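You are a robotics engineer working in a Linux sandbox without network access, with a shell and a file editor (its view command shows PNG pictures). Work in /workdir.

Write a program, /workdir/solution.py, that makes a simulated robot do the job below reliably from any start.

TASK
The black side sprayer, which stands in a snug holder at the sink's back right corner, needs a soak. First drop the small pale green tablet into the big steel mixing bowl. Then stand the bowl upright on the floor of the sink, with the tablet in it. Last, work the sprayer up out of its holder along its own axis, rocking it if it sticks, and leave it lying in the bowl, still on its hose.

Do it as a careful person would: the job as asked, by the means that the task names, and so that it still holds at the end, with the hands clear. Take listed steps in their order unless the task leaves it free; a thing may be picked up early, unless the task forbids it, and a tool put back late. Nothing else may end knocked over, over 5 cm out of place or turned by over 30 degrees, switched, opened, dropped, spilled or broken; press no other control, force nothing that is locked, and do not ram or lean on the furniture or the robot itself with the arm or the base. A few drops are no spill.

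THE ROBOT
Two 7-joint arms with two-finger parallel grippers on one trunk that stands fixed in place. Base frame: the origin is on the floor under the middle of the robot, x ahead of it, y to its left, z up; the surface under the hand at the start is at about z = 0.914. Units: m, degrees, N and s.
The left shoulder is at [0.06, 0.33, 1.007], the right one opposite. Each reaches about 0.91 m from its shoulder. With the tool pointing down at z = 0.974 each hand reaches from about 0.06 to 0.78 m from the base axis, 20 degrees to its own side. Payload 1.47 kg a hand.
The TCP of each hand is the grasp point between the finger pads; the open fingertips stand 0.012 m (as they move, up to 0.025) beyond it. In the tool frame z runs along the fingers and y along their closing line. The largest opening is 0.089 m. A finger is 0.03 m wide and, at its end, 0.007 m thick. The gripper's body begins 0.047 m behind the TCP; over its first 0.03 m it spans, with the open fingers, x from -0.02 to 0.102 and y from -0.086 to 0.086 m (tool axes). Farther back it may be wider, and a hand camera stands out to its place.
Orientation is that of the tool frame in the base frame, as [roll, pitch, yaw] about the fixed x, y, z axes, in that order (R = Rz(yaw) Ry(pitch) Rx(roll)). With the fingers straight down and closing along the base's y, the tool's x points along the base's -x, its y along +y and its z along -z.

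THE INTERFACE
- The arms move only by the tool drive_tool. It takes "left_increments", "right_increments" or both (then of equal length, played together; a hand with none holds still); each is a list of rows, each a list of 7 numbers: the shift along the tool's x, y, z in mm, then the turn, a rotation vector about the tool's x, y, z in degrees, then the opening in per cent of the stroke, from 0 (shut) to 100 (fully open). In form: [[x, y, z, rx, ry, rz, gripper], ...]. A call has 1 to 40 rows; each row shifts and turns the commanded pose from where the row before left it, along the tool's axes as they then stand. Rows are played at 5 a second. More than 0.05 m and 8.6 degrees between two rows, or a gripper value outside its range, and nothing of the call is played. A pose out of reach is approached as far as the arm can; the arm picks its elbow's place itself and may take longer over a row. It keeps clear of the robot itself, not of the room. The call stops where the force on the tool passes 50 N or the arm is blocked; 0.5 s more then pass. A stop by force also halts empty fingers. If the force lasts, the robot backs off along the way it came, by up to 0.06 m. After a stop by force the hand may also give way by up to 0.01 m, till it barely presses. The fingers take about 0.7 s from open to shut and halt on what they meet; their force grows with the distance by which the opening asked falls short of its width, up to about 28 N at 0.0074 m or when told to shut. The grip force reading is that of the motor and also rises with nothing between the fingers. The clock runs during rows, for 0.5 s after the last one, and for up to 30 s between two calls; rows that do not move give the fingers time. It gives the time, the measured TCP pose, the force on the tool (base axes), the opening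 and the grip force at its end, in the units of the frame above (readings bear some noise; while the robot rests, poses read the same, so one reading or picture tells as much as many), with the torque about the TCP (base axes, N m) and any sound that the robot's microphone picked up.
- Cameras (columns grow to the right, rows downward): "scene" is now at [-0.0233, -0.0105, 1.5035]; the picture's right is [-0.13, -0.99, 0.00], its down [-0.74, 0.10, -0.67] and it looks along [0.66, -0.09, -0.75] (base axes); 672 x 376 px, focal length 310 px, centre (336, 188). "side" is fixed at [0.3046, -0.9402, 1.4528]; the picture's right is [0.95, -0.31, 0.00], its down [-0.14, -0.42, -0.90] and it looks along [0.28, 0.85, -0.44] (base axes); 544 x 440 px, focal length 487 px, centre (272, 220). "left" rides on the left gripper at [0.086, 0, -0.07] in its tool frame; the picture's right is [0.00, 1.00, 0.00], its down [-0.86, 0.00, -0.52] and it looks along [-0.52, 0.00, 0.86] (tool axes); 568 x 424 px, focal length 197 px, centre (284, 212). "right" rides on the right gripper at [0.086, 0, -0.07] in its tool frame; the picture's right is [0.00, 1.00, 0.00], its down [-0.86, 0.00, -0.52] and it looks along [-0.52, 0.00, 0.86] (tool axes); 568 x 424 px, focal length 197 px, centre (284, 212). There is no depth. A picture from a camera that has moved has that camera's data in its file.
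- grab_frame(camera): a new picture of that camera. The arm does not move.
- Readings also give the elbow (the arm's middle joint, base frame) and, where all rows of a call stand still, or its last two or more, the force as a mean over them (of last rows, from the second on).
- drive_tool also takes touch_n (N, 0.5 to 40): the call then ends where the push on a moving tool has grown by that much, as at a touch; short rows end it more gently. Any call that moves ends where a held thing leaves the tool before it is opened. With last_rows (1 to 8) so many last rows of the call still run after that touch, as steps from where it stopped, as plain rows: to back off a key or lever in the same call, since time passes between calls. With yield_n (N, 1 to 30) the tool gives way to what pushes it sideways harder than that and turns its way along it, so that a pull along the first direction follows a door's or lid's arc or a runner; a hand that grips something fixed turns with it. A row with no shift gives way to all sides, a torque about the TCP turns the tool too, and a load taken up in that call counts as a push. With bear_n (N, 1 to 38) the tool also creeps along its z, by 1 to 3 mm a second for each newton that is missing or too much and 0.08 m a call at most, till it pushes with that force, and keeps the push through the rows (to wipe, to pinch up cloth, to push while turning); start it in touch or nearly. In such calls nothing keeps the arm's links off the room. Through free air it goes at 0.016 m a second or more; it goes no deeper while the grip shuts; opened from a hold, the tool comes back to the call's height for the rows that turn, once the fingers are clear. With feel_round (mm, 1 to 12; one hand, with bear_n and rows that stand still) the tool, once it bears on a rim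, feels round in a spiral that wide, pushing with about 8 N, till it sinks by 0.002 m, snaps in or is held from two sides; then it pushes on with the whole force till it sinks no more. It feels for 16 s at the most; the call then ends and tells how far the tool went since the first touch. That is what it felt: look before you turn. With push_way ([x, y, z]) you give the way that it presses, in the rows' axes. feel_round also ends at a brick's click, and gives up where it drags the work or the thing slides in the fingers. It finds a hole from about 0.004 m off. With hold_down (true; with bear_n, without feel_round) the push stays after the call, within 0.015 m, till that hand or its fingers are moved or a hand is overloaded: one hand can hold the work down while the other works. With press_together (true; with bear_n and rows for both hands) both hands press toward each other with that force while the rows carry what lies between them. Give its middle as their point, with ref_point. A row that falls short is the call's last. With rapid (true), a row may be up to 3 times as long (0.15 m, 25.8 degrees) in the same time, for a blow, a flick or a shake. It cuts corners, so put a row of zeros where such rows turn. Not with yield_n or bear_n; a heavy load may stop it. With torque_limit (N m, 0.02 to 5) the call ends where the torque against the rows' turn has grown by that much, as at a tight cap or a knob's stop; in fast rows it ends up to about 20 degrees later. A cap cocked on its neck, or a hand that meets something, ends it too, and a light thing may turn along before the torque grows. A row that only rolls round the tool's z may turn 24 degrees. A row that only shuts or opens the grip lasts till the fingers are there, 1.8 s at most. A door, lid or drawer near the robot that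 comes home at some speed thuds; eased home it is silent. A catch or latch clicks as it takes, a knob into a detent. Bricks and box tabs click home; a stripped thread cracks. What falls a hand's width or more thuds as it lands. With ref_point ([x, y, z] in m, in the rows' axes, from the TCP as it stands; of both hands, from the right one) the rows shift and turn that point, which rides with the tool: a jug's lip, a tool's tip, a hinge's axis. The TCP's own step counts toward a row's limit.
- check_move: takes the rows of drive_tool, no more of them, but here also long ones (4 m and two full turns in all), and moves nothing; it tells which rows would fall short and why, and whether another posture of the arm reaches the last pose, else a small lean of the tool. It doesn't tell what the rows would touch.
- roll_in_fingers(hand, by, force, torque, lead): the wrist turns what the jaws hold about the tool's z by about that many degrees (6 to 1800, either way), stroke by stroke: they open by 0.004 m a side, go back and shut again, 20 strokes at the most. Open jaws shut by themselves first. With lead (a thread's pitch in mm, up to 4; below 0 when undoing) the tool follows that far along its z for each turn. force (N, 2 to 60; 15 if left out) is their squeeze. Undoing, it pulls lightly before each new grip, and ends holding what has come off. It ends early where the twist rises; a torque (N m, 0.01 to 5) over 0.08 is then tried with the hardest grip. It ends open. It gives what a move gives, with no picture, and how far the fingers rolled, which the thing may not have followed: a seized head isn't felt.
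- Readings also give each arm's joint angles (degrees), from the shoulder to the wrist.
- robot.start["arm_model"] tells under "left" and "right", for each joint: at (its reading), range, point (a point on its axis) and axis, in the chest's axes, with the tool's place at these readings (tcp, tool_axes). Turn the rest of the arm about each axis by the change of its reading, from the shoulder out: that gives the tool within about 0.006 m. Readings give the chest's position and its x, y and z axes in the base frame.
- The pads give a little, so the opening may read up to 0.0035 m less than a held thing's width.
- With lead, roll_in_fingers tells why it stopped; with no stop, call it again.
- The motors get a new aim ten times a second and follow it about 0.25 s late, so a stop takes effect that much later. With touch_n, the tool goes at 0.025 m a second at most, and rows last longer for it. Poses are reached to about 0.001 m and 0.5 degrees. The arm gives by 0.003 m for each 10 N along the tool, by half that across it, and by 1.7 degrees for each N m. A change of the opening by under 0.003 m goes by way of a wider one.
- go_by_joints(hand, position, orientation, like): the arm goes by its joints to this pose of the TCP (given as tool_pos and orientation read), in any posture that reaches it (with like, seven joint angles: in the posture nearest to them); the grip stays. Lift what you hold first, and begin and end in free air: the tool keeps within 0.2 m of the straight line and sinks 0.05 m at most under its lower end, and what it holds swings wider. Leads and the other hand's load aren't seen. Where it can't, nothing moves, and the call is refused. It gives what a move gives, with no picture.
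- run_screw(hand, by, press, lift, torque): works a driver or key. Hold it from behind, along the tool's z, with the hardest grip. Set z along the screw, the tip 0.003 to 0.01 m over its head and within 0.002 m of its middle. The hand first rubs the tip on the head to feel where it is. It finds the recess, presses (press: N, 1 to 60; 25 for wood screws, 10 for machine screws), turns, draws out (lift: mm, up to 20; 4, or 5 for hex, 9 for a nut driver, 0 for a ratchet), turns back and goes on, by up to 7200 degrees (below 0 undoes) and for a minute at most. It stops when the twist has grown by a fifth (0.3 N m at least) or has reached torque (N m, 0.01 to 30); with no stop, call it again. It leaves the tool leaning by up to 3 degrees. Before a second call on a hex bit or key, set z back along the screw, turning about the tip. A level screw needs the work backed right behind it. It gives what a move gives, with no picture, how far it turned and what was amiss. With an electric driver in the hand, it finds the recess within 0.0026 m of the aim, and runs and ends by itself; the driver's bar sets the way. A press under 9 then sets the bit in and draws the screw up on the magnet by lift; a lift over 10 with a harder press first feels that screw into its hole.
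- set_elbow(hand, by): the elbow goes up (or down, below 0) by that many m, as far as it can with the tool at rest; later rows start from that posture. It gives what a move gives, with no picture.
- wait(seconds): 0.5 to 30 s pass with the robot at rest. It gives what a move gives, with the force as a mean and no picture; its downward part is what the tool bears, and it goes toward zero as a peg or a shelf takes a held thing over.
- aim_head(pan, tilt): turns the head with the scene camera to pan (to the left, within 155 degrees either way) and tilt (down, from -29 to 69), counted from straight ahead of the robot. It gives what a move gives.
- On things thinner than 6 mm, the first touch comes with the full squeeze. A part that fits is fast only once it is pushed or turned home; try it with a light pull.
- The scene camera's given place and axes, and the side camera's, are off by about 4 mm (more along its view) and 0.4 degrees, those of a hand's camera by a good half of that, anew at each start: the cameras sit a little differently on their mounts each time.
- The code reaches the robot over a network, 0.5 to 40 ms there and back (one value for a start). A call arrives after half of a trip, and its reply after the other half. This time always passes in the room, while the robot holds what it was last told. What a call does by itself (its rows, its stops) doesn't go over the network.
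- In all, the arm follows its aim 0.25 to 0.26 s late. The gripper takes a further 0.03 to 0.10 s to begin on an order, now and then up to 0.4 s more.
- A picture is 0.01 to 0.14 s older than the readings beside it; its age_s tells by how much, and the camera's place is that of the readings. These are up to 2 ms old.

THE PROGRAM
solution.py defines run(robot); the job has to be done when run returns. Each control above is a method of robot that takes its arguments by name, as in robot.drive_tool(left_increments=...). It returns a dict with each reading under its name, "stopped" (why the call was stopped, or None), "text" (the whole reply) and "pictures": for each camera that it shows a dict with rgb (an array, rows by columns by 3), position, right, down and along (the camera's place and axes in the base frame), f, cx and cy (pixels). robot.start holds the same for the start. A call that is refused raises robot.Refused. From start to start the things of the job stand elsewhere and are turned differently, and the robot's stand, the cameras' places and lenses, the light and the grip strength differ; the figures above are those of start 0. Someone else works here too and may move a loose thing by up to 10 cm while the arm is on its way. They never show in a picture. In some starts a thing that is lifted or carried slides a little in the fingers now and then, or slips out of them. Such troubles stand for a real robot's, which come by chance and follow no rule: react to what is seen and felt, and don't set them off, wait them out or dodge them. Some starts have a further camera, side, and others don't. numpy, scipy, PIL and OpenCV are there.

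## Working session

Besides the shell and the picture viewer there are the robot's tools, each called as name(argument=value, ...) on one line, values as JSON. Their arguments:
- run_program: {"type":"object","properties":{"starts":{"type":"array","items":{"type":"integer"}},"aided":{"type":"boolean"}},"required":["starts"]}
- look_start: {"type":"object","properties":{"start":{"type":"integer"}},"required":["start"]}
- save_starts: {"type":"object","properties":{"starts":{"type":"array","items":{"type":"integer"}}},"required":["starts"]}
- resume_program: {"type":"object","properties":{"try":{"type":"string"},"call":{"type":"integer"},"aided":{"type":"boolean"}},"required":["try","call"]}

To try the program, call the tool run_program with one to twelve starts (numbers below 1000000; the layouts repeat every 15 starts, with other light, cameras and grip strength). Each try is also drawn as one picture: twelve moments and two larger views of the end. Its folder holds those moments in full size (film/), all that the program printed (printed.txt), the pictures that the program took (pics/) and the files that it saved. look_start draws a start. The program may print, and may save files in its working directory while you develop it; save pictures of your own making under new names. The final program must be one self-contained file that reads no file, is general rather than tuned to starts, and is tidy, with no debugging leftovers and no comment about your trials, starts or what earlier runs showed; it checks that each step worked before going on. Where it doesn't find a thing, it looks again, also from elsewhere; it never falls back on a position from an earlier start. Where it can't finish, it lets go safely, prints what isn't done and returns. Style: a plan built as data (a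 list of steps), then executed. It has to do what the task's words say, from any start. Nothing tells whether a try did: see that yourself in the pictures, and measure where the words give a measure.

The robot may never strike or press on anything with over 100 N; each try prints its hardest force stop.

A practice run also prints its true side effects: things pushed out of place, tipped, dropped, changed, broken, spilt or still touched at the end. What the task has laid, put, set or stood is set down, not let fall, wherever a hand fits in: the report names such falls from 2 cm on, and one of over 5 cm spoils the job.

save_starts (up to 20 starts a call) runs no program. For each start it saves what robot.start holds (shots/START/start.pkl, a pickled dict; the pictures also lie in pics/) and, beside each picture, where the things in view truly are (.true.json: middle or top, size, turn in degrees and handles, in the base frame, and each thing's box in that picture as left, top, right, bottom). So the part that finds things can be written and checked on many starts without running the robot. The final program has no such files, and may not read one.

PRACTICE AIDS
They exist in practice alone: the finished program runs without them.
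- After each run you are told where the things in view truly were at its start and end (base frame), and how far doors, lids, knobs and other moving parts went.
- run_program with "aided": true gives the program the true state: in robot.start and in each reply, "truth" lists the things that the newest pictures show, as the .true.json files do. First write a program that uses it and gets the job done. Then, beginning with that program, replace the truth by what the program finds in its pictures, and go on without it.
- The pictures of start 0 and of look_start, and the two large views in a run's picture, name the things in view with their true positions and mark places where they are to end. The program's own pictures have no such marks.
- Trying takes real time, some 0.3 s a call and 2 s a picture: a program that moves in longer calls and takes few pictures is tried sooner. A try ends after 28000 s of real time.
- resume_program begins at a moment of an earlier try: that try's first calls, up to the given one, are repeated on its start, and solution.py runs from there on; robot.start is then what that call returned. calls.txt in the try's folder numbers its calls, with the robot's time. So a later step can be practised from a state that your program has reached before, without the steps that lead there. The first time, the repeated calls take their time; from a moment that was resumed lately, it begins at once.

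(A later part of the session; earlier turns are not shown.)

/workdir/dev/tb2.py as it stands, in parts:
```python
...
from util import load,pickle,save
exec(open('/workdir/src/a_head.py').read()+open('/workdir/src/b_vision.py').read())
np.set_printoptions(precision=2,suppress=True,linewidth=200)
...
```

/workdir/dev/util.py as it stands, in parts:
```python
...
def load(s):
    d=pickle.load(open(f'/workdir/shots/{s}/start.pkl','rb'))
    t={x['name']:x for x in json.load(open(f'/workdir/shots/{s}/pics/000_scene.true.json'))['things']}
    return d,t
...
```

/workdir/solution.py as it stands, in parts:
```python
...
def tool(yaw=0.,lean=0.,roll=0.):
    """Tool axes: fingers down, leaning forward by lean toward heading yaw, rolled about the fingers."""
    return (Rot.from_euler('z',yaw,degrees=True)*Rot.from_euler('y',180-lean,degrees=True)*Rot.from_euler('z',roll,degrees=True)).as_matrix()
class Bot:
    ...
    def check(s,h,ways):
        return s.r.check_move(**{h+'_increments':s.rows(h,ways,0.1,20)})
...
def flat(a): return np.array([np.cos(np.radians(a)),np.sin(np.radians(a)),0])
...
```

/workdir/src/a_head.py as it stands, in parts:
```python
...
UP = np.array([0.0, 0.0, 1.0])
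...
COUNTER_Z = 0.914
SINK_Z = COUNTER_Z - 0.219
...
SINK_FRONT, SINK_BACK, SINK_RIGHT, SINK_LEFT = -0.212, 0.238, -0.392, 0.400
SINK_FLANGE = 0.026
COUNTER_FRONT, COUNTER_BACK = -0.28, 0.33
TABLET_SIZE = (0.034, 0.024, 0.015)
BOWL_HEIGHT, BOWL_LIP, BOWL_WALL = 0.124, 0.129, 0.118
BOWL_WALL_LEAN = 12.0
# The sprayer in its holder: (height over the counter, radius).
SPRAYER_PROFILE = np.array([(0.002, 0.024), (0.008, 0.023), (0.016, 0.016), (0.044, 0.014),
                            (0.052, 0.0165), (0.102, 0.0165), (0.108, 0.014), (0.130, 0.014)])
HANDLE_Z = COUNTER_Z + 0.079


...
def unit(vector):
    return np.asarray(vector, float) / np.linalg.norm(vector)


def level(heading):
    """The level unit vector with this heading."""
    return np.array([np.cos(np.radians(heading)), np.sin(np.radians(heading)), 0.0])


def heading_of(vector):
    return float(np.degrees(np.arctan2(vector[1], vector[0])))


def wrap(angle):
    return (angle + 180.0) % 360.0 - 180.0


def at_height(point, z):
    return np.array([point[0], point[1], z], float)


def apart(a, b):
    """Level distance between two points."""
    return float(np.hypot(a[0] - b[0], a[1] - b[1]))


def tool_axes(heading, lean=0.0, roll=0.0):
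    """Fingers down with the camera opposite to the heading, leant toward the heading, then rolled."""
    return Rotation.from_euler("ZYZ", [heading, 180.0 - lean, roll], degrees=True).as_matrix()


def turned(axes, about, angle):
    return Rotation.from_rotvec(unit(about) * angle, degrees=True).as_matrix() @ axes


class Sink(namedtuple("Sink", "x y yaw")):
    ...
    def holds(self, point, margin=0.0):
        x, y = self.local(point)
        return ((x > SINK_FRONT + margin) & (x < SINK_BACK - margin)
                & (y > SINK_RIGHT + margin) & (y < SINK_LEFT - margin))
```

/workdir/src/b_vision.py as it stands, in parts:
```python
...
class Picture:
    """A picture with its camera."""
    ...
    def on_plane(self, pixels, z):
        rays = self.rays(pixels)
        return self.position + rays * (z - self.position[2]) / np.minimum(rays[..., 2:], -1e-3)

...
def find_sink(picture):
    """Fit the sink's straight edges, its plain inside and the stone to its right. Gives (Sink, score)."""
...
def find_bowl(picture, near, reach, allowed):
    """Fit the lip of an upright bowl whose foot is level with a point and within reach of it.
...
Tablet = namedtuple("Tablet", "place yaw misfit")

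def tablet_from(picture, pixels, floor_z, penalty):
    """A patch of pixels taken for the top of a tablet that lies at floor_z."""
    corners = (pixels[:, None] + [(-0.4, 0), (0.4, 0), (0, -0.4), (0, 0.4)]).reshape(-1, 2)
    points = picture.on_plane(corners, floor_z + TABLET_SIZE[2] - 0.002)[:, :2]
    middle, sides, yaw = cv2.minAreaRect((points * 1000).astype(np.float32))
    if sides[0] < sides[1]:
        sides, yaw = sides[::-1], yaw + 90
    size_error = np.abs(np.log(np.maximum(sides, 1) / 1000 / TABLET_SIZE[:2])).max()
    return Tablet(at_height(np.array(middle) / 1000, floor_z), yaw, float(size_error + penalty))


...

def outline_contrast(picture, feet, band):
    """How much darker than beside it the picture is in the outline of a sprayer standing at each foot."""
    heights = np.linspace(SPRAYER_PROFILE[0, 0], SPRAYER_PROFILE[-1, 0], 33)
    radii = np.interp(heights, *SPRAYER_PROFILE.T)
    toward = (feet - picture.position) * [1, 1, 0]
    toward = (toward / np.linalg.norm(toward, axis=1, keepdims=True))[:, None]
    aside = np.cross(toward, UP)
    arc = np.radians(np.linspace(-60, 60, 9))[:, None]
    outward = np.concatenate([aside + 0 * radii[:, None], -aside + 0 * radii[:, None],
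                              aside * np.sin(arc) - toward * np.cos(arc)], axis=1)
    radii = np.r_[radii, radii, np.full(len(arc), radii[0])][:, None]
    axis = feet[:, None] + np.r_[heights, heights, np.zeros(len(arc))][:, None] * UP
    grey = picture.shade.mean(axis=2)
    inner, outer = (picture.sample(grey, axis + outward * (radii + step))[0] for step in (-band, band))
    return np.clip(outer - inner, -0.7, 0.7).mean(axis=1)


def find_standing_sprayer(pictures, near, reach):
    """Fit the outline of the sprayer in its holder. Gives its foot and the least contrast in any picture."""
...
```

```bash
cd /workdir && python3 - <<'E'
s=open('src/b_vision.py').read()
a=s.index('def tablet_from'); b=s.index('def outline_contrast')
s=s[:a]+'''def find_green_tablets(picture, floor_z):
    """Pale green patches of about the tablet's size, taken to lie at floor_z."""
    red, green, blue = np.moveaxis(cv2.GaussianBlur(picture.shade, (0, 0), 0.7), 2, 0)
    greenness = green - np.maximum(0.7 * red + 0.3 * blue, 0.3 * red + 0.7 * blue)
    labels, _ = ndimage.label(greenness > 0.11)
    usual = np.median(green)
    for label, box in enumerate(ndimage.find_objects(labels), 1):
        patch = labels[box] == label
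        if patch.sum() < 10:
            continue
        patch &= greenness[box] > 0.55 * np.percentile(greenness[box][patch], 80)
        pixels = np.argwhere(patch)[:, ::-1] + [box[1].start, box[0].start]
        corners = (pixels[:, None] + [(-0.4, 0), (0.4, 0), (0, -0.4), (0, 0.4)]).reshape(-1, 2)
        points = picture.on_plane(corners, floor_z + TABLET_SIZE[2] - 0.002)[:, :2]
        middle, sides, yaw = cv2.minAreaRect((points * 1000).astype(np.float32))
        if sides[0] < sides[1]:
            sides, yaw = sides[::-1], yaw + 90
        size_error = np.abs(np.log(np.maximum(sides, 1) / 1000 / TABLET_SIZE[:2])).max()
        too_dark = max(0.0, usual - 0.1 - np.median(green[box][patch]))
        too_vivid = max(0.0, np.median((green - np.minimum(red, blue))[box][patch]) - 0.6)
        misfit = float(size_error + 2 * too_dark + 2 * too_vivid)
        if misfit < 0.8:
            yield Tablet(at_height(np.array(middle) / 1000, floor_z), yaw, misfit)


'''+s[b:]
open('src/b_vision.py','w').write(s)
s=open('src/a_head.py').read()
s=s.replace('''COUNTER_FRONT, COUNTER_BACK = -0.28, 0.33
''','''COUNTER_FRONT, COUNTER_BACK, COUNTER_RIGHT = -0.28, 0.33, -1.25
# The tap's spout, its pillar with the lever, and the sprayer's holder, as boxes in the sink's frame.
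FIXTURES = np.array([[(0.07, -0.03, 1.12), (0.30, 0.03, 1.21)],
                     [(0.23, -0.10, 0.90), (0.31, 0.03, 1.21)],
                     [(0.23, -0.35, 0.90), (0.31, -0.28, 1.09)]])
''').replace('''BOWL_WALL_LEAN = 12.0
''','''BOWL_WALL_LEAN = 12.0
BOWL_FLOOR = 0.004
# The bowl's outside: (height over its foot, radius).
BOWL_PROFILE = np.array([(0.0, 0.05), (0.02, 0.08), (0.05, 0.102), (0.085, 0.114), (BOWL_HEIGHT, BOWL_LIP)])
''').replace('''HANDLE_Z = COUNTER_Z + 0.079
''','''HANDLE_Z = COUNTER_Z + 0.080

# The gripper as balls in the tool's frame: (x, y, z, radius).
GRIPPER = np.array([(0, 0.034, -0.012, 0.016), (0, -0.034, -0.012, 0.016), (0, 0.05, -0.06, 0.026),
                    (0, -0.05, -0.06, 0.026), (0.088, 0, -0.08, 0.033), (0, 0, -0.11, 0.048),
                    (0, 0, -0.17, 0.048), (0, 0, -0.24, 0.06)])
# From this height of the tool on, the fingers pass over the bowl on the counter.
TRAVEL_Z = COUNTER_Z + 0.2
''').replace('''def turned(axes, about, angle):
    return Rotation.from_rotvec(unit(about) * angle, degrees=True).as_matrix() @ axes
''','''class Pose(namedtuple("Pose", "position axes")):
    """A pose of the tool; the columns of axes are its x, y and z."""

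    def shifted(self, offset):
        return Pose(self.position + offset, self.axes)

    def back(self, distance):
        return self.shifted(-distance * self.axes[:, 2])

    def back_to(self, z):
        """Drawn back along the fingers up to this height."""
        return self.back(max(z - self.position[2], 0.0) / max(-self.axes[2, 2], 0.5))

    def turned(self, about, angle, pivot):
        turn = Rotation.from_rotvec(unit(about) * angle, degrees=True).as_matrix()
        return Pose(pivot + turn @ (self.position - pivot), turn @ self.axes)

    def angle_to(self, other):
        return np.degrees(Rotation.from_matrix(self.axes.T @ other.axes).magnitude())
''')
s+='''    def borders(self, point):
        """Whether the point is over the counter to the right of the sink or in front of it."""
        x, y = self.local(point)
        return ((x > COUNTER_FRONT - 0.02) & (x < COUNTER_BACK) & (y > COUNTER_RIGHT) & (y < SINK_LEFT)
                & ~self.holds(point))


'''
s=s.replace('''SINK_LEFT - margin))


    def borders''','''SINK_LEFT - margin))

    def borders''')
open('src/a_head.py','w').write(s)
E
cat > src/c_motion.py <<'E'
# ---------------------------------------------------------------- moving

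class Setback(Exception):
    """Something did not go as meant, so the step has to start over."""


class Arm:
    """One arm with its gripper and its camera."""

    def __init__(self, robot, name):
        self.robot, self.name = robot, name
        self.side = 1.0 if name == "left" else -1.0
        self.reply = robot.start
        first_joint = np.array(robot.start["arm_model"][name]["point"][0])
        self.shoulder = robot.start["chest position"] + first_joint @ np.array(robot.start["chest axes"])
        self.opening = 100.0
        self.load = None
        self.resting_pose = None
        self.tucked_toward = None

    def reading(self, key):
        return np.array(self.reply[f"{self.name}_{key}"], float)

    @property
    def pose(self):
        turn = Rotation.from_euler("xyz", self.reading("orientation"), degrees=True)
        return Pose(self.reading("tool_pos"), turn.as_matrix())

    def look(self):
        return Picture(self.robot.grab_frame(camera=self.name)["pictures"][self.name], from_hand=True)

    def heading_to(self, point):
        return heading_of(point - self.shoulder)

    def reaches(self, pose):
        """Whether the wrist is then neither too near to the shoulder nor too far from it."""
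        flange = pose.back(0.247).position - self.shoulder
        along = flange @ pose.axes[:, 2]
        across = np.linalg.norm(flange - along * pose.axes[:, 2])
        return 0.17 < np.hypot(along, across - 0.076) < 0.632

    def leant_to_reach(self, pose):
        """The pose, leant outward as little as the arm needs."""
        about = level(self.heading_to(pose.position) - 90)
        leant = (pose.turned(about, angle, pose.position) for angle in range(0, 60, 3))
        return next(filter(self.reaches, leant), pose)

    def above(self, point, z):
        """A pose that looks down on the point."""
        return self.leant_to_reach(Pose(at_height(point, z), tool_axes(self.heading_to(point), 0, 180)))

    def rows(self, poses, step, turn):
        """Rows from the present pose through the given ones; fast ones ease in and out."""
        poses = [self.pose, *poses]
        points = np.array([pose.position for pose in poses])
        turns = Rotation.from_matrix([pose.axes for pose in poses])
        lengths = np.maximum(np.linalg.norm(np.diff(points, axis=0), axis=1) / step,
                             np.degrees((turns[:-1].inv() * turns[1:]).magnitude()) / turn)
        marks = np.r_[0, np.cumsum(lengths + 1e-6)]
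        ramp = 3 if step > 0.008 else 1
        index = np.arange(np.ceil(marks[-1]) + ramp - 1) + 1
        shares = np.minimum(ramp, np.minimum(index, index[::-1]))
        times = np.minimum(np.r_[0, np.cumsum(shares)] / shares.sum(), 1) * marks[-1]
        points = np.stack([np.interp(times, marks, column) for column in points.T], axis=1)
        turns = Slerp(marks, turns)(times)
        into_tool = turns[:-1].inv()
        return np.c_[into_tool.apply(np.diff(points, axis=0)) * 1000,
                     (into_tool * turns[1:]).as_rotvec(degrees=True), np.full(len(shares), self.opening)].tolist()

    def still_rows(self, count):
        return [[0.0] * 6 + [self.opening]] * count

    def drive(self, rows, **options):
        """Play the rows. Gives the reason if they were stopped, and notices a lost load."""
        for first in range(0, len(rows), 40):
            self.reply = self.robot.drive_tool(**{f"{self.name}_increments": rows[first:first + 40]}, **options)
            if self.load and self.reading("width") < 0.003:
                lost, self.load = self.load, None
                raise Setback(f"the {lost} slipped out of the fingers")
            if self.reply["stopped"]:
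                break
        return self.reply["stopped"]

    def move(self, *poses, step=0.04, turn=7.0):
        """Go through free air."""
        self.tucked_toward = None
        stopped = self.drive(self.rows(poses, step, turn) + self.still_rows(1))
        if np.linalg.norm(self.pose.position - poses[-1].position) > 0.02:
            self.rest()
            raise Setback(f"the {self.name} hand did not arrive ({stopped})")

    def feel(self, pose, force, step=0.005):
        """Go slowly till the push grows by this force. Tells whether the way ended early."""
        self.tucked_toward = None
        return bool(self.drive(self.rows([pose], step, 3.0), touch_n=force))

    def rest(self, count=4):
        """Hold still for some rows. Gives the mean force on the tool."""
        self.drive(self.still_rows(count))
        return self.reading("contact_force")

    def swing(self, pose, like):
        """Go by the joints to the pose, in the posture nearest to the given one."""
        self.tucked_toward = None
        self.reply = self.robot.go_by_joints(
            hand=self.name, position=pose.position.tolist(), like=[float(angle) for angle in like],
            orientation=Rotation.from_matrix(pose.axes).as_euler("xyz", degrees=True).tolist())
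        if np.linalg.norm(self.pose.position - pose.position) > 0.02:
            raise Setback(f"the {self.name} arm did not arrive ({self.reply['stopped']})")

    def tuck(self, heading):
        """Draw the hand in, high over the counter, with the arm turned to this heading."""
        if self.tucked_toward != heading:
            position = at_height(self.shoulder + 0.29 * level(heading), COUNTER_Z + 0.335)
            self.swing(Pose(position, tool_axes(heading, 0, 180)), [-self.side * heading, -24, 0, 92, 0, 112, 0])
            self.tucked_toward = heading

    def park(self):
        self.tuck(self.side * 49.0)

    def grip(self, thing, thinnest, thickest):
        self.opening = 0.0
        self.rest(2)
        if not thinnest < self.reading("width") < thickest:
            raise Setback(f"the fingers missed the {thing}")
        self.load, self.resting_pose = thing, self.pose

    def open(self, opening):
        self.opening, self.load = float(opening), None
        self.rest(2)

    def back_out(self):
        """Back away along the fingers, then rise to the travelling height."""
        if self.pose.position[2] < TRAVEL_Z - 0.01:
            clear = self.pose.back(0.06)
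            high = Pose(at_height(clear.position, max(TRAVEL_Z, clear.position[2])), clear.axes)
            high = high.shifted(-0.04 * level(self.heading_to(high.position)))
            self.move(self.leant_to_reach(clear), self.leant_to_reach(high), step=0.025)


E
cat > src/d_job.py <<'E'
# ---------------------------------------------------------------- what is known of the room

HEAD_VIEWS = [(0, 45), (-30, 45), (25, 45), (-10, 58), (45, 45)]


class Job:
    """The robot, and where the things were last seen."""

    def __init__(self, robot):
        self.robot = robot
        self.left, self.right = self.arms = Arm(robot, "left"), Arm(robot, "right")
        self.arm = self.right
        self.sink = self.bowl = self.tablet = self.holder = None
        self.not_tablets = []

    def choose_arm(self, arm):
        """Work with this arm, and get the other one out of its way."""
        if arm is not self.arm:
            self.arm.park()
        self.arm = arm
        return arm

    def nearer_arm(self, *points):
        return min(self.arms, key=lambda arm: max(apart(point, arm.shoulder) for point in points))

    def head_pictures(self):
        for arm in self.arms:
            arm.park()
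        for pan, tilt in HEAD_VIEWS:
            self.robot.aim_head(pan=pan, tilt=tilt)
            yield Picture(self.robot.grab_frame(camera="scene")["pictures"]["scene"])

    def hand_pictures(self):
        for x, y in ((-0.1, -0.85), (-0.1, -0.55), (0.1, -0.6), (0.08, -0.85), (-0.08, -0.2), (-0.08, 0.2)):
            point = self.sink.point(x, y, COUNTER_Z)
            arm = self.choose_arm(self.left if self.sink.holds(point) else self.right)
            arm.tuck(arm.heading_to(point))
            arm.move(arm.above(point, TRAVEL_Z + 0.03))
            yield arm.look()

    def search(self, thing, spot):
        """Look from one place after the other till spot finds the thing."""
        if not any(map(spot, self.head_pictures())) and not any(map(spot, self.hand_pictures())):
            raise Setback(f"the {thing} is nowhere to be seen")

    def spot_bowl(self, picture, near=None, reach=0.16):
        """Look for the bowl near a point, or else all over the counter and the sink."""
        def may_stand_at(points):
            if points[0, 0, 2] < COUNTER_Z:
                return self.sink.holds(points, BOWL_LIP - 0.025)
            return self.sink.borders(points)

        regions = [(near, reach)] if near is not None else [(self.sink.point(0, -0.75, COUNTER_Z), 0.5),
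                                                            (self.sink.point(0, 0, SINK_Z), 0.32)]
        place, score = max((find_bowl(picture, *region, may_stand_at) for region in regions), key=lambda fit: fit[1])
        if score > 0.46:
            self.bowl = place
        return score > 0.46

    def spot_tablet(self, picture, near=None):
        """Look for the tablet in the bowl, on the counter and in the sink."""
        floors = [(self.bowl[2] + BOWL_FLOOR, lambda place: apart(place, self.bowl) < 0.08),
                  (COUNTER_Z, self.sink.borders), (SINK_Z, self.sink.holds)]
        for floor_z, covers in floors:
            found = [tablet for tablet in find_green_tablets(picture, floor_z)
                     if covers(tablet.place) and (near is None or np.linalg.norm(tablet.place - near) < 0.16)
                     and all(apart(tablet.place, place) > 0.03 for place in self.not_tablets)]
            if found:
                self.tablet = min(found, key=lambda tablet: tablet.misfit)
                return True
        return False

    def tablet_in_bowl(self):
        return self.tablet.place[2] == self.bowl[2] + BOWL_FLOOR and apart(self.tablet.place, self.bowl) < 0.08

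    def clearance(self, pose):
        """The gripper's least distance from the furniture and the bowl."""
        balls = pose.position + GRIPPER[:, :3] @ pose.axes.T
        (x, y), z = self.sink.local(balls), balls[:, 2]
        to_wall = np.min([x - SINK_FRONT, SINK_BACK - 0.02 - x, y - SINK_RIGHT, SINK_LEFT - y], axis=0)
        gaps = [np.hypot(np.maximum(to_wall, 0), np.maximum(z - COUNTER_Z, 0)), z - SINK_Z, COUNTER_BACK - x]
        local = np.c_[x, y, z]
        gaps += [np.linalg.norm(local - np.clip(local, low, high), axis=1) for low, high in FIXTURES]
        from_bowl = np.linalg.norm((balls - self.bowl)[:, :2], axis=1)
        gaps += [np.hypot(from_bowl - radius, z - self.bowl[2] - height) for height, radius in BOWL_PROFILE]
        return float(np.min(np.array(gaps) - GRIPPER[:, 3]))

    def best_grasp(self, choices):
        """Of (cost, pose) pairs, the cheapest pose that the arm reaches with a free way in."""
        arm, rated = self.arm, []
        for cost, pose in choices:
            twist = abs(wrap(heading_of(pose.axes[:, 0]) - arm.heading_to(pose.position)))
            if twist < 150 and arm.reaches(pose) and arm.reaches(pose.back(0.03)):
                gap = min(self.clearance(pose.back_to(z)) for z in np.linspace(pose.position[2], TRAVEL_Z, 8))
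                if gap > 0:
                    rated.append((cost + 100 * max(0.0, 0.02 - gap) + pose.angle_to(arm.pose) / 150, pose))
        if not rated:
            raise Setback("there is no room for the hand")
        return min(rated, key=lambda choice: choice[0])[1]

    def close_in(self, thing, grasp_now, spot, stops):
        """Bring the open hand to a grasp, looking again at each stop; rise and aim anew if the thing has moved."""
        arm = self.arm
        for _ in range(5):
            grasp = grasp_now()
            arm.move(arm.leant_to_reach(grasp.back_to(TRAVEL_Z)))
            if not spot(arm.look()):
                return False
            aimed, grasp = grasp, grasp_now()
            if apart(aimed.position, grasp.position) > 0.03 or aimed.angle_to(grasp) > 25:
                continue
            for stop in stops:
                if arm.feel(arm.leant_to_reach(grasp.back(stop)), 4.0) or not spot(arm.look()):
                    break
                aimed, grasp = grasp, grasp_now()
                if apart(aimed.position, grasp.position) > 0.012:
                    break
            else:
                arm.feel(grasp, 4.0)
                if np.linalg.norm(arm.pose.position - grasp.position) < 0.006:
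                    return True
            arm.move(arm.leant_to_reach(arm.pose.back_to(TRAVEL_Z)), step=0.02)
        raise Setback(f"the hand could not get round the {thing}")


E
cat > src/e_steps.py <<'E'
# ---------------------------------------------------------------- the sink and the hands

def locate_sink(job):
    for picture in job.head_pictures():
        sink, score = find_sink(picture)
        if score > 0.27:
            job.sink = sink
            return


def sink_is_found(job):
    return job.sink is not None


def park_hands(job):
    for arm in job.arms:
        arm.back_out()
        arm.park()


def hands_are_clear(job):
    return all(arm.load is None and arm.pose.position[2] > TRAVEL_Z for arm in job.arms)


# ---------------------------------------------------------------- the tablet

def tablet_grasps(tablet):
    """Grasps with the fingertips just over the floor; those square to the tablet and upright cost least."""
    for turn in range(0, 360, 30):
        for lean in (0, 8, 16, 24, 32, 40, -8, -16, -24):
            axes = tool_axes(tablet.yaw + turn, lean, 180)
            height = 0.003 + 0.024 * abs(axes[2, 2]) + 0.015 * abs(axes[2, 0])
            position = at_height(tablet.place - 0.018 * axes[:, 2], tablet.place[2] + height)
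            yield abs(lean) / 30 + (1.5 if turn % 90 else 0.0), Pose(position, axes)


def pick_up_tablet(job):
    if job.arm.load:
        return
    job.search("bowl", job.spot_bowl)
    job.search("tablet", job.spot_tablet)
    if job.tablet_in_bowl():
        return
    arm = job.choose_arm(job.nearer_arm(job.tablet.place, job.bowl))
    arm.tuck(arm.heading_to(job.tablet.place))
    arm.opening = 65.0
    if not job.close_in("tablet", lambda: job.best_grasp(tablet_grasps(job.tablet)),
                        lambda picture: job.spot_tablet(picture, job.tablet.place), stops=(0.09, 0.03)):
        job.not_tablets.append(job.tablet.place)
        raise Setback("the tablet is not where it seemed to be")
    arm.grip("tablet", 0.010, 0.045)
    arm.move(arm.leant_to_reach(arm.pose.back_to(TRAVEL_Z)), step=0.025)


def hover_over_bowl(job):
    """Bring the hand over the bowl's middle as it now stands. Gives a picture from there."""
    arm = job.arm
    if arm.tucked_toward is not None:
        arm.tuck(arm.heading_to(job.bowl))
    for extra_height in (0.0, 0.0, 0.08, 0.0):
        aimed = job.bowl
        arm.move(arm.above(aimed, TRAVEL_Z + extra_height), step=0.03)
        picture = arm.look()
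        if job.spot_bowl(picture, aimed) and apart(job.bowl, aimed) < 0.04:
            return picture
    raise Setback("the bowl is not where it was seen")


def put_tablet_in_bowl(job):
    arm = job.arm
    if not arm.load:
        return
    hover_over_bowl(job)
    axes = arm.above(job.bowl, job.bowl[2] + BOWL_HEIGHT + 0.04).axes
    floor = Pose(job.bowl + UP * BOWL_FLOOR, axes).back(0.026).shifted(-0.008 * axes[:, 0] * [1, 1, 0])
    arm.move(floor.shifted(UP * (BOWL_HEIGHT + 0.01)))
    if not arm.feel(floor.shifted(UP * 0.02), 3.0):
        arm.feel(floor.shifted(-UP * 0.005), 3.0, step=0.003)
    if arm.pose.position[2] > floor.position[2] + 0.018:
        raise Setback("the hand touched something before the bowl's floor")
    arm.move(arm.pose.shifted(UP * 0.003))
    arm.open(55)
    arm.move(floor.shifted(UP * (BOWL_HEIGHT + 0.01)), step=0.025)


def tablet_is_in_bowl(job):
    return job.spot_tablet(hover_over_bowl(job), job.bowl) and job.tablet_in_bowl()


# ---------------------------------------------------------------- the bowl

def rim_grasp(arm, bowl, heading):
    """The fingers astride the wall, on the side from which the heading points to the bowl's middle."""
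    position = bowl - level(heading) * (BOWL_WALL - 0.004) + UP * (BOWL_HEIGHT - 0.014)
    return Pose(position, tool_axes(heading, BOWL_WALL_LEAN, 90 * arm.side))


def lift_bowl(job, arm):
    if arm.load:
        return
    job.choose_arm(arm).tuck(arm.heading_to(job.bowl))
    arm.opening = 65.0

    def grasp_now():
        return job.best_grasp((abs(turn) / 40, rim_grasp(arm, job.bowl, arm.heading_to(job.bowl) + turn))
                              for turn in range(-120, 121, 15))

    if not job.close_in("bowl's rim", grasp_now, lambda picture: job.spot_bowl(picture, job.bowl), stops=(0.055,)):
        job.search("bowl", job.spot_bowl)
        raise Setback("the bowl is not where it was seen")
    arm.grip("bowl", 0.004, 0.03)
    arm.move(arm.pose.shifted(UP * 0.035), step=0.01)
    if arm.rest()[2] > -1.5:
        arm.feel(arm.resting_pose, 2.5, step=0.003)
        arm.open(65)
        raise Setback("the hand does not bear the bowl's weight")


def stand_bowl(job, spot, heading, by_way_of=()):
    """Carry the bowl to the spot, lower it till it stands and let go."""
    arm = job.arm
    arm.move(*(rim_grasp(arm, place, heading) for place in (*by_way_of, spot + UP * 0.035)), step=0.02, turn=4.0)
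    arm.resting_pose = rim_grasp(arm, spot, heading)
    if not arm.feel(arm.resting_pose.shifted(-UP * 0.03), 3.0, step=0.003):
        raise Setback("the bowl found no floor")
    arm.open(55)
    job.bowl = spot
    arm.back_out()


def left_hand_reaches_bowl(job):
    arm = job.left
    return not job.right.load and arm.reaches(rim_grasp(arm, job.bowl, arm.heading_to(job.bowl)).shifted(UP * 0.04))


def hand_bowl_over(job):
    """If only the right hand reaches the bowl, it stands the bowl next to the sink for the left one."""
    if not job.left.load and not left_hand_reaches_bowl(job):
        spot = job.sink.point(-0.07, SINK_RIGHT - 0.16, COUNTER_Z)
        lift_bowl(job, job.right)
        stand_bowl(job, spot, job.right.heading_to(spot))


def stand_bowl_in_sink(job):
    """The spot is off the drain, and far enough from the holder for the hose to come in flat."""
    lift_bowl(job, job.left)
    way = [job.sink.point(-0.03, y, COUNTER_Z + 0.035) for y in (SINK_RIGHT, SINK_RIGHT + 0.19)]
    stand_bowl(job, job.sink.point(-0.03, 0.02, SINK_Z), job.sink.yaw - 55, way if job.bowl[2] > SINK_Z else ())


def bowl_stands_in_sink(job):
    return tablet_is_in_bowl(job) and job.bowl[2] == SINK_Z


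E
cat > src/f_sprayer.py <<'E'
# ---------------------------------------------------------------- the sprayer

GRIP_LEAN = 75.0


def spot_standing_sprayer(job, pictures, near, reach):
    foot, contrast = find_standing_sprayer(pictures, near, reach)
    if contrast > 0.45:
        job.holder = foot
    return contrast > 0.45


def handle_grasp(job):
    """The fingers round the handle, below the trigger, with the camera hanging over the sink."""
    position = at_height(job.holder, HANDLE_Z)
    straight = job.left.heading_to(position)
    poses = [Pose(position, tool_axes(heading, GRIP_LEAN)) for heading in np.linspace(job.sink.yaw, straight, 5)]
    return next((pose for pose in poses if apart(pose.back(0.247).position, job.left.shoulder) < 0.62), poses[-1])


def grip_sprayer(job):
    arm = job.choose_arm(job.left)
    if arm.load:
        return
    corner = job.sink.point(SINK_BACK, SINK_RIGHT + 0.05, COUNTER_Z)
    if not any(spot_standing_sprayer(job, [picture], corner, 0.09) for picture in job.head_pictures()):
        raise Setback("the sprayer is not seen in its holder")
    heading = arm.heading_to(job.holder)
    arm.tuck(heading)
    grasp = handle_grasp(job)
    arm.swing(grasp.back(0.14).shifted(UP * 0.06), [-heading - 55, 30, 70, 105, -140, 30, -60])
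    arm.open(75)
    pictures = []
    for view in (grasp.back(0.12).shifted(grasp.axes[:, 1] * 0.05), grasp.back(0.06)):
        arm.move(view)
        pictures.append(arm.look())
    if not spot_standing_sprayer(job, pictures, job.holder, 0.04):
        raise Setback("the hand does not see the sprayer")
    grasp = handle_grasp(job)
    arm.move(grasp.back(0.055))
    if arm.feel(grasp, 5.0):
        raise Setback("the hand touched something on its way to the sprayer")
    arm.grip("sprayer", 0.028, 0.042)


def work_sprayer_out(job):
    """Draw it up along its axis in short pulls, giving way to side forces and rocking it where it sticks."""
    arm = job.arm
    upright = arm.pose.axes
    for _ in range(24):
        if arm.pose.position[2] > HANDLE_Z + 0.05:
            return
        side_force = arm.rest() * [1, 1, 0]
        eased = Pose(arm.pose.position + side_force * 0.0002, upright)
        if np.linalg.norm(side_force) > 4.0:
            arm.move(eased)
        elif arm.feel(eased.shifted(UP * 0.02), 12.0, step=0.003):
            stuck, mouth = arm.pose, job.holder + UP * 0.03
            arm.move(*(stuck.turned(level(heading), 3.0, mouth) for heading in (0, 180, 90, 270)), stuck,
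                     step=0.002, turn=1.5)
    arm.open(75)
    raise Setback("the sprayer stays stuck in its holder")


def lay_sprayer_in_bowl(job):
    arm, sink = job.arm, job.sink
    heading = heading_of(arm.pose.axes[:, 2])
    arm.move(Pose(job.holder + UP * 0.46 - level(heading) * 0.10, tool_axes(heading, 88)), step=0.02)
    arm.move(Pose(sink.point(0.0, -0.21, 1.31), tool_axes(heading, 75, -35)), step=0.02, turn=5.0)
    arm.move(Pose(sink.point(-0.09, -0.12, 1.12), tool_axes(sink.yaw, 35, -95)), step=0.02, turn=5.0)
    along = heading_of(job.bowl - job.holder)
    over = Pose(job.bowl + UP * 0.25, tool_axes(along, -20))
    arm.move(over, step=0.02, turn=5.0)
    job.spot_bowl(arm.look(), job.bowl)
    low = Pose(job.bowl + UP * 0.04 + level(along) * 0.01, tool_axes(along, -30))
    low = low.turned(low.axes[:, 0], 20, low.position)
    arm.move(low.shifted(UP * 0.11), step=0.015, turn=5.0)
    arm.feel(low, 3.0, step=0.004)
    arm.rest()
    arm.look()
    arm.open(70)
    arm.back_out()


def sprayer_lies_in_bowl(job):
    hover_over_bowl(job)
    return True


E
cat > src/g_plan.py <<'E'
# ---------------------------------------------------------------- the plan

Step = namedtuple("Step", "goal actions check")

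PLAN = [
    Step("find the sink", [locate_sink], sink_is_found),
    Step("drop the tablet into the bowl", [pick_up_tablet, put_tablet_in_bowl], tablet_is_in_bowl),
    Step("stand the bowl in the sink", [hand_bowl_over, stand_bowl_in_sink], bowl_stands_in_sink),
    Step("lay the sprayer in the bowl", [grip_sprayer, work_sprayer_out, lay_sprayer_in_bowl], sprayer_lies_in_bowl),
    Step("take the hands clear", [park_hands], hands_are_clear),
]
ATTEMPTS = 4


def attempt(job, actions, check):
    """Carry out the actions. Tells whether the check holds after them."""
    try:
        for action in actions:
            action(job)
        return check(job)
    except (Setback, job.robot.Refused) as trouble:
        print(f"Setback: {trouble}")
        return False


def back_out(job):
    job.arm.back_out()


def set_load_down(job):
    arm = job.arm
    if arm.load:
        arm.move(arm.leant_to_reach(arm.resting_pose.back_to(TRAVEL_Z)), step=0.02, turn=4.0)
        arm.feel(arm.resting_pose, 3.0, step=0.004)
        arm.open(65)


def run(robot):
    job = Job(robot)
    for number, step in enumerate(PLAN):
        if not any(attempt(job, [back_out, *step.actions], step.check) for _ in range(ATTEMPTS)):
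            attempt(job, [back_out, set_load_down, park_hands], hands_are_clear)
            print("Not done: " + "; ".join(left.goal for left in PLAN[number:]))
            return
        print(f"Done: {step.goal}")
E
cat > dev/hook.py <<'E'


# ======== development logging (not in the final file)
import pickle as _pk
_run = run
class _Spy:
    def __init__(s, r):
        s.r = r; s.start = r.start; s.Refused = r.Refused; s.f = open('log.txt', 'w', buffering=1); s.n = 0; s.truth = {}; s.now = r.start; s.calls = 0; s.shown = {}; s.tr(r.start)
    def tr(s, rep):
        for x in rep.get('truth') or []:
            s.truth[x['name']] = x
            t = '%s %s yaw %s tilt %s %s' % (x['name'][-7:], x.get('centre') or x.get('top'), x.get('yaw'), x.get('tilt'), x.get('foot_top_z'))
            if s.shown.get(x['name']) != t: s.shown[x['name']] = t; print('      TRUE', t, file=s.f)
    def __getattr__(s, name):
        def call(**kw):
            s.calls += 1
            n = getattr(s.r, name)(**kw)
            f = lambda v, k: ' '.join(('%.' + str(k) + 'f') % a for a in v)
            if name in ('drive_tool', 'go_by_joints'):
                s.now = n
                h = kw.get('hand') or ('left' if 'left_increments' in kw else 'right')
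                ex = [l[:120] for l in n['text'].split('\n') if not l.startswith(('left_', 'right_', 'time', 'chest', 'head', 'left joints', 'right joints'))]
                print(s.calls, n['time'], h[0], name[0] + ('t' if 'touch_n' in kw else ''), f(np.array(n[h + '_tool_pos']) * 1000, 0), '|', f(n[h + '_orientation'], 0), 'F', f(n[h + '_contact_force'], 1), 'T', f(n[h + '_torque'], 2), 'w%.1f' % (n[h + '_width'] * 1000), 'J', f(n[h + '_joint angles'], 0), *ex, file=s.f)
            s.tr(n)
            if name == 'grab_frame':
                s.n += 1; cam = kw['camera']
                print(s.calls, 'PIC', s.n, cam, file=s.f)
            return n
        return call
def _wrap(name, fmt):
    fn = globals()[name]
    def w(*a, **k):
        r = fn(*a, **k)
        if hasattr(r, '__next__'): r = list(r)
        with np.printoptions(precision=3, suppress=True): print('   ', name, fmt(r), file=_spy.f)
        return r
    globals()[name] = w
def run(robot):
    global _spy, print
    _spy = _Spy(robot)
    for n in ('find_sink', 'find_bowl', 'find_standing_sprayer'): _wrap(n, lambda r: '%s %.2f' % (np.array(r[0]), r[1]))
    for n in ('find_green_tablets', 'find_white_tablets'):
        if n in globals(): _wrap(n, lambda r: ' '.join('%s %d %.2f' % t for t in r))
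    import builtins
    def print(*a, **k):
        builtins.print(*a, **k)
        if 'file' not in k: builtins.print('##', *a, file=_spy.f)
    globals().get('_dev_run', _run)(_spy)
E
cat > dev/build.sh <<'E'
#!/bin/sh
# build.sh final | dev [extra files]
cd /workdir; m=$1; shift
if [ "$m" = final ]; then cat src/[a-g]_*.py > solution.py; else cat src/[a-g]_*.py dev/hook.py "$@" > solution.py; fi
python3 -c "import ast;ast.parse(open('/workdir/solution.py').read())" && wc -l solution.py
E
chmod +x dev/build.sh; dev/build.sh dev; python3 - <<'E'
exec(open('/workdir/src/a_head.py').read())
np.set_printoptions(precision=2,suppress=True)
p=Pose(np.zeros(3),tool_axes(132,-30)); print(p.axes.T, p.turned(p.axes[:,0],20,p.position).axes.T)
E
```

```text
916 solution.py
[[ 0.58 -0.64  0.5 ]
 [-0.74 -0.67  0.  ]
 [ 0.33 -0.37 -0.87]] [[ 0.58 -0.64  0.5 ]
 [-0.58 -0.76 -0.3 ]
 [ 0.57 -0.12 -0.81]]
```

```bash
cd /workdir && sed -i 's/low = low.turned(low.axes\[:, 0\], 20, low.position)/low = low.turned(low.axes[:, 0], -20, low.position)/' src/f_sprayer.py && dev/build.sh dev
```

```text
916 solution.py
```

run_program(starts=[3,11], aided=true)

```text
start 3: the program ran to its end; ended at 156 s after 78 calls; force stops 0; side effects: side sprayer was let fall 5 cm into its place; picture: runs/008_start3/film.png
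truly, at the start (base frame, m): dishwasher tablet middle [0.292, -0.349, 0.921], turned 48.0 degrees; steel mixing bowl middle [0.558, -0.216, 0.976], turned -8.0 degrees; sink top [0.49, 0.55, 0.695], turned -90.0 degrees; side sprayer middle [0.768, 0.239, 0.999], turned -90.0 degrees
truly, at the end (base frame, m): dishwasher tablet middle [0.463, 0.554, 0.706], turned 96.0 degrees; steel mixing bowl middle [0.47, 0.557, 0.757], turned -15.0 degrees; sink top [0.49, 0.55, 0.695], turned -90.0 degrees; side sprayer middle [0.51, 0.491, 0.771], turned 85.0 degrees; sponge middle [0.385, -0.64, 0.93]
truly, parts that move: dishwasher power button slides from 0 (shut) to 3 (open) mm: -0 at the start, -0 to -0 on the way, -0 at the end; sprayer trigger slides from 0 (shut) to 5 (open) mm: -0 at the start, -0 to -0 on the way, -0 at the end; tap temperature dial turns from 0 (shut) to 75 (open) degrees: 0 at the start, 0 to 0 on the way, 0 at the end; tap lever turns from 0 (shut) to 56 (open) degrees: 0 at the start, 0 to 0 on the way, 0 at the end; soap pump slides from 0 (shut) to 14 (open) mm: -0 at the start, -0 to -0 on the way, -0 at the end; sash window slides from 0 (shut) to 380 (open) mm: -0 at the start, -0 to -0 on the way, -0 at the end
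Done: find the sink
Done: drop the tablet into the bowl
Done: stand the bowl in the sink
Done: lay the sprayer in the bowl
Done: take the hands clear

start 11: the program ran to its end; ended at 310 s after 121 calls; force stops 0; side effects: none; picture: runs/008_start11/film.png
truly, at the start (base frame, m): dishwasher tablet middle [0.604, -0.566, 0.921], turned 164.0 degrees; steel mixing bowl middle [0.752, -0.236, 0.976], turned -131.0 degrees; sink top [0.64, 0.4, 0.695], turned -90.0 degrees; side sprayer middle [0.917, 0.089, 0.999], turned -90.0 degrees
truly, at the end (base frame, m): dishwasher tablet middle [0.604, 0.422, 0.706], turned -169.0 degrees; steel mixing bowl middle [0.612, 0.421, 0.757], turned -131.0 degrees; sink top [0.64, 0.4, 0.695], turned -90.0 degrees; side sprayer middle [0.917, 0.089, 0.999], turned -90.0 degrees
truly, parts that move: sprayer trigger slides from 0 (shut) to 5 (open) mm: -0 at the start, -0 to -0 on the way, -0 at the end; tap temperature dial turns from 0 (shut) to 75 (open) degrees: 0 at the start, 0 to 0 on the way, 0 at the end; soap pump slides from 0 (shut) to 14 (open) mm: -0 at the start, -0 to -0 on the way, -0 at the end; tap lever turns from 0 (shut) to 56 (open) degrees: 0 at the start, 0 to 0 on the way, 0 at the end
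Done: find the sink
Done: drop the tablet into the bowl
Setback: the hand could not get round the bowl's rim
Setback: the hand could not get round the bowl's rim
Setback: the hand could not get round the bowl's rim
Not done: stand the bowl in the sink; lay the sprayer in the bowl; take the hands clear
```

```bash
cd /workdir && sed 's/ T [^w]*w/ w/' runs/008_start3/log.txt | grep -v PIC | cut -c1-140 | tail -n 62
```

```text
    find_green_tablets [0.462 0.553 0.699] 95 0.13
## Done: stand the bowl in the sink
46 94.2 l g 250 548 1250 | -180 0 49 F 0.8 -1.1 0.5 w48.7 J -47 -25 -1 92 -0 112 1
    find_standing_sprayer [0.756 0.229 0.914] 0.56
49 97.2 l g 347 288 1249 | 180 0 -8 F 0.4 -0.6 0.3 w48.7 J 8 -25 0 92 0 112 -0
50 101.2 l g 621 230 1090 | -179 75 -180 F -0.4 -0.7 -1.5 w48.7 J -85 52 110 136 -133 50 -83
51 102.3 l d 620 230 1090 | -179 75 -180 F 0.6 -0.5 0.3 w66.7 J -85 52 110 136 -132 50 -83
52 104.1 l d 642 281 1026 | -179 75 -180 F -0.5 0.8 0.4 w66.7 J -85 57 98 136 -147 46 -79
54 105.7 l d 698 228 1008 | 179 75 178 F 0.4 -0.2 -0.5 w66.7 J -66 57 88 124 -148 51 -78
    find_standing_sprayer [0.753 0.229 0.914] 0.65
56 107.2 l d 700 229 1009 | -179 75 -180 F 0.6 -0.6 0.7 w66.7 J -66 57 88 124 -148 50 -78
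57 109.9 l dt 755 230 995 | 179 75 179 F 0.1 0.6 0.1 w66.7 J -56 61 82 112 -151 47 -81
58 111.7 l d 755 230 996 | 180 75 179 F -0.6 0.6 0.2 w36.1 J -56 61 82 112 -150 47 -80
      TRUE sprayer [0.768, 0.238, 0.999] yaw -90.0 tilt 1 [0.914, 1.084]
      TRUE trigger [0.732, 0.229, 1.032] yaw None tilt None None
59 113.1 l d 755 230 995 | 180 75 179 F 0.3 0.1 -0.5 w36.1 J -56 61 82 112 -150 47 -80
60 115.0 l dt 754 229 1016 | 180 75 179 F 0.4 -0.2 -2.1 w36.1 J -57 60 84 111 -148 46 -82
      TRUE sprayer [0.767, 0.237, 1.019] yaw -90.0 tilt 1 [0.934, 1.104]
      TRUE trigger [0.731, 0.229, 1.052] yaw None tilt None None
61 116.4 l d 754 229 1015 | 180 75 179 F 0.7 -1.0 -1.5 w36.1 J -57 60 84 111 -148 46 -82
62 118.3 l dt 754 228 1036 | 180 75 179 F 0.0 -0.1 -2.0 w36.1 J -57 58 85 110 -144 45 -84
      TRUE sprayer [0.768, 0.236, 1.039] yaw -90.0 tilt 1 [0.954, 1.124]
      TRUE trigger [0.731, 0.228, 1.072] yaw None tilt None None
63 119.6 l d 754 228 1036 | 180 75 179 F 0.3 -0.3 -1.9 w36.1 J -57 58 85 110 -144 45 -84
      TRUE sprayer [0.767, 0.236, 1.039] yaw -90.0 tilt 1 [0.954, 1.124]
64 121.6 l dt 754 230 1056 | 180 75 179 F -0.3 0.4 -2.1 w36.1 J -58 57 87 110 -141 45 -86
      TRUE sprayer [0.768, 0.237, 1.059] yaw -90.0 tilt 1 [0.974, 1.144]
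      TRUE trigger [0.731, 0.229, 1.092] yaw None tilt None None
65 126.1 l d 653 230 1374 | -180 88 180 F 0.5 0.1 -2.9 w36.1 J -78 44 122 104 -114 45 -107
      TRUE sprayer [0.666, 0.238, 1.38] yaw -90.0 tilt 13 [1.29, 1.47]
      TRUE trigger [0.623, 0.23, 1.404] yaw None tilt None None
      TRUE  window [0.919, 0.529, 1.437] yaw None tilt None None
66 129.4 l d 492 336 1310 | -115 53 -111 F 1.5 0.5 -2.2 w36.1 J -104 72 147 132 -91 62 -92
      TRUE sprayer [0.504, 0.347, 1.308] yaw -80.0 tilt 33 [1.22, 1.397]
      TRUE trigger [0.468, 0.353, 1.342] yaw None tilt None None
67 133.6 l d 400 426 1120 | -145 -3 -86 F 1.0 -0.9 -2.6 w36.1 J -120 82 144 140 -59 85 -54
      TRUE sprayer [0.4, 0.432, 1.105] yaw 4.0 tilt 80 [1.047, 1.164]
      TRUE trigger [0.381, 0.455, 1.145] yaw None tilt None None
68 137.1 l d 468 560 945 | -180 -20 -50 F 0.2 -0.6 -0.7 w36.1 J -113 79 107 118 -59 83 -41
      TRUE sprayer [0.46, 0.557, 0.931] yaw 39.0 tilt 95 [0.89, 0.972]
      TRUE trigger [0.443, 0.59, 0.965] yaw None tilt None None
    find_bowl [0.47  0.554 0.695] 0.55
70 139.9 l d 465 559 844 | 160 -30 -49 F 3.3 -3.7 0.1 w36.1 J -105 89 94 105 -52 90 -53
      TRUE sprayer [0.455, 0.553, 0.834] yaw 30.0 tilt 106 [0.771, 0.896]
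      TRUE trigger [0.447, 0.597, 0.856] yaw None tilt None None
      TRUE ed hose [0.735, 0.339, 0.597] yaw None tilt None None
71 141.7 l dt 467 556 828 | 160 -30 -48 F 3.1 -3.1 -0.1 w36.1 J -105 90 92 106 -54 88 -53 stopped in row 6 (left hand): the force on the too
      TRUE sprayer [0.457, 0.55, 0.817] yaw 30.0 tilt 106 [0.754, 0.88]
      TRUE trigger [0.449, 0.594, 0.839] yaw None tilt None None
      TRUE ed hose [0.736, 0.338, 0.596] yaw None tilt None None
72 143.1 l d 467 556 828 | 160 -30 -48 F 3.0 -4.6 0.2 w36.1 J -105 90 92 106 -54 88 -53
74 144.9 l d 466 556 828 | 160 -30 -48 F 0.5 -0.4 0.0 w63.0 J -105 90 92 106 -53 88 -53
      TRUE sprayer [0.51, 0.491, 0.77] yaw 85.0 tilt 131 [0.681, 0.86]
      TRUE trigger [0.462, 0.503, 0.773] yaw None tilt None None
      TRUE ed hose [0.74, 0.336, 0.596] yaw None tilt None None
75 148.7 l d 428 571 1113 | 160 -30 -48 F -0.2 0.3 0.6 w63.0 J -101 68 114 82 -30 112 -48
      TRUE sprayer [0.51, 0.491, 0.771] yaw 85.0 tilt 131 [0.681, 0.86]
76 152.4 l d 471 554 1115 | 180 0 29 F 0.7 -0.1 -1.0 w63.0 J -107 32 104 92 -32 96 25
    find_bowl [0.468 0.55  0.695] 0.56
## Done: lay the sprayer in the bowl
78 155.6 l g 250 549 1249 | 180 0 49 F 0.0 0.1 -0.4 w63.0 J -47 -24 -1 92 -0 112 1
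## Done: take the hands clear
```

```bash
cd /workdir && sed 's/ T [^w]*w/ w/' runs/008_start11/log.txt | grep -v -e PIC -e ' tablet \[' | cut -c1-130 | awk '/drop the tablet/{f=1} f' | head -n 24; echo ...; sed 's/ T [^w]*w/ w/' runs/008_start11/log.txt | grep -v -e PIC | cut -c1-130 | tail -n 12
```

```text
## Done: drop the tablet into the bowl
29 50.8 r g 348 -291 1248 | -180 0 8 F -0.4 -0.5 0.3 w49.1 J 7 -24 1 92 0 112 -0
30 55.3 r d 618 -253 1115 | -168 0 -82 F -0.6 -0.3 -0.8 w58.1 J 0 7 8 88 -1 73 91
    find_bowl [ 0.757 -0.234  0.914] 0.75
32 58.0 r dt 632 -252 1078 | -168 -0 -82 F 0.3 0.5 -0.3 w58.1 J 0 10 8 90 -2 68 91
    find_bowl [ 0.757 -0.236  0.914] 0.73
34 61.3 r dt 643 -250 1024 | -168 -0 -82 F -0.2 0.5 0.5 w58.1 J 1 12 8 96 -2 60 91
35 63.3 r d 644 -251 1024 | -168 0 -82 F 0.3 -0.9 -0.7 w16.3 J 0 13 8 95 -2 61 91
      TRUE ng bowl [0.767, -0.234, 0.977] yaw -130.0 tilt 0 [0.913, 1.04]
36 65.2 r d 643 -250 1062 | -168 0 -82 F -0.1 0.6 -3.3 w16.3 J 1 12 8 90 -2 66 91
      TRUE ng bowl [0.766, -0.232, 1.015] yaw -130.0 tilt 0 [0.951, 1.078]
37 66.6 r d 643 -250 1061 | -168 0 -82 F -0.4 -0.2 -3.7 w16.3 J 1 12 8 90 -2 66 91
      TRUE ng bowl [0.766, -0.232, 1.014] yaw -130.0 tilt 0 [0.951, 1.078]
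38 69.7 r d 461 -182 1058 | -168 0 -70 F -0.5 0.1 -3.2 w16.3 J 6 -20 12 125 5 63 86
      TRUE ng bowl [0.577, -0.139, 1.011] yaw -118.0 tilt 0 [0.947, 1.075]
39 73.2 r dt 461 -183 1022 | -167 0 -70 F 0.4 1.3 -1.5 w16.3 J 6 -20 12 131 6 56 86 stopped in row 15 (right hand): the force on t
      TRUE ng bowl [0.578, -0.139, 0.977] yaw -118.0 tilt 1 [0.913, 1.041]
40 75.2 r d 461 -182 1021 | -168 -0 -70 F 0.4 0.4 -0.1 w48.6 J 6 -19 13 130 5 57 86
      TRUE ng bowl [0.578, -0.14, 0.976] yaw -118.0 tilt 0 [0.914, 1.039]
41 77.3 r d 414 -200 1114 | -168 -0 -70 F 0.4 0.4 -0.9 w48.6 J 6 -30 10 123 6 74 84
42 79.8 r g 250 -549 1248 | -180 0 -49 F -0.2 0.2 -1.1 w48.6 J -47 -25 -1 93 -0 112 1
43 82.3 l g 273 132 1249 | 180 0 -43 F 0.6 0.5 0.3 w89.0 J 44 -24 -0 92 -0 112 0
44 86.0 l d 472 -50 1113 | 168 0 47 F -0.8 -0.4 -0.3 w58.0 J 35 7 8 88 -1 73 90
    find_bowl [ 0.579 -0.146  0.914] 0.66
...
112 287.3 l d 457 350 1114 | 168 0 115 F 0.7 0.4 0.7 w57.9 J -29 -27 22 120 6 74 106
    find_bowl [0.62  0.426 0.695] 0.71
114 296.0 l dt 493 368 922 | 168 0 114 F -0.1 0.7 1.0 w57.9 J -30 -12 26 140 2 40 109
115 298.5 l dt 501 371 885 | 168 0 114 F 0.9 -0.1 0.5 w57.9 J -31 -6 27 141 -3 33 113 stopped in row 10 (left hand): the force on 
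116 302.0 l d 457 351 1114 | 168 0 114 F 0.3 0.1 -0.6 w57.9 J -27 -26 21 120 6 74 106
117 303.3 l d 457 351 1115 | 168 0 115 F -0.5 -0.1 -0.2 w57.9 J -27 -26 21 119 6 74 106
    find_bowl [0.614 0.42  0.695] 0.73
119 305.8 l d 508 274 1113 | 168 0 144 F 1.1 -0.1 0.3 w57.9 J -33 -13 40 105 -2 79 151
    find_bowl [0.618 0.426 0.695] 0.62
## Setback: the hand could not get round the bowl's rim
121 309.7 l g 250 549 1249 | 180 0 49 F -0.7 -0.5 0.0 w57.9 J -47 -24 -1 92 -0 112 1
## Not done: stand the bowl in the sink; lay the sprayer in the bowl; take the hands clear
```

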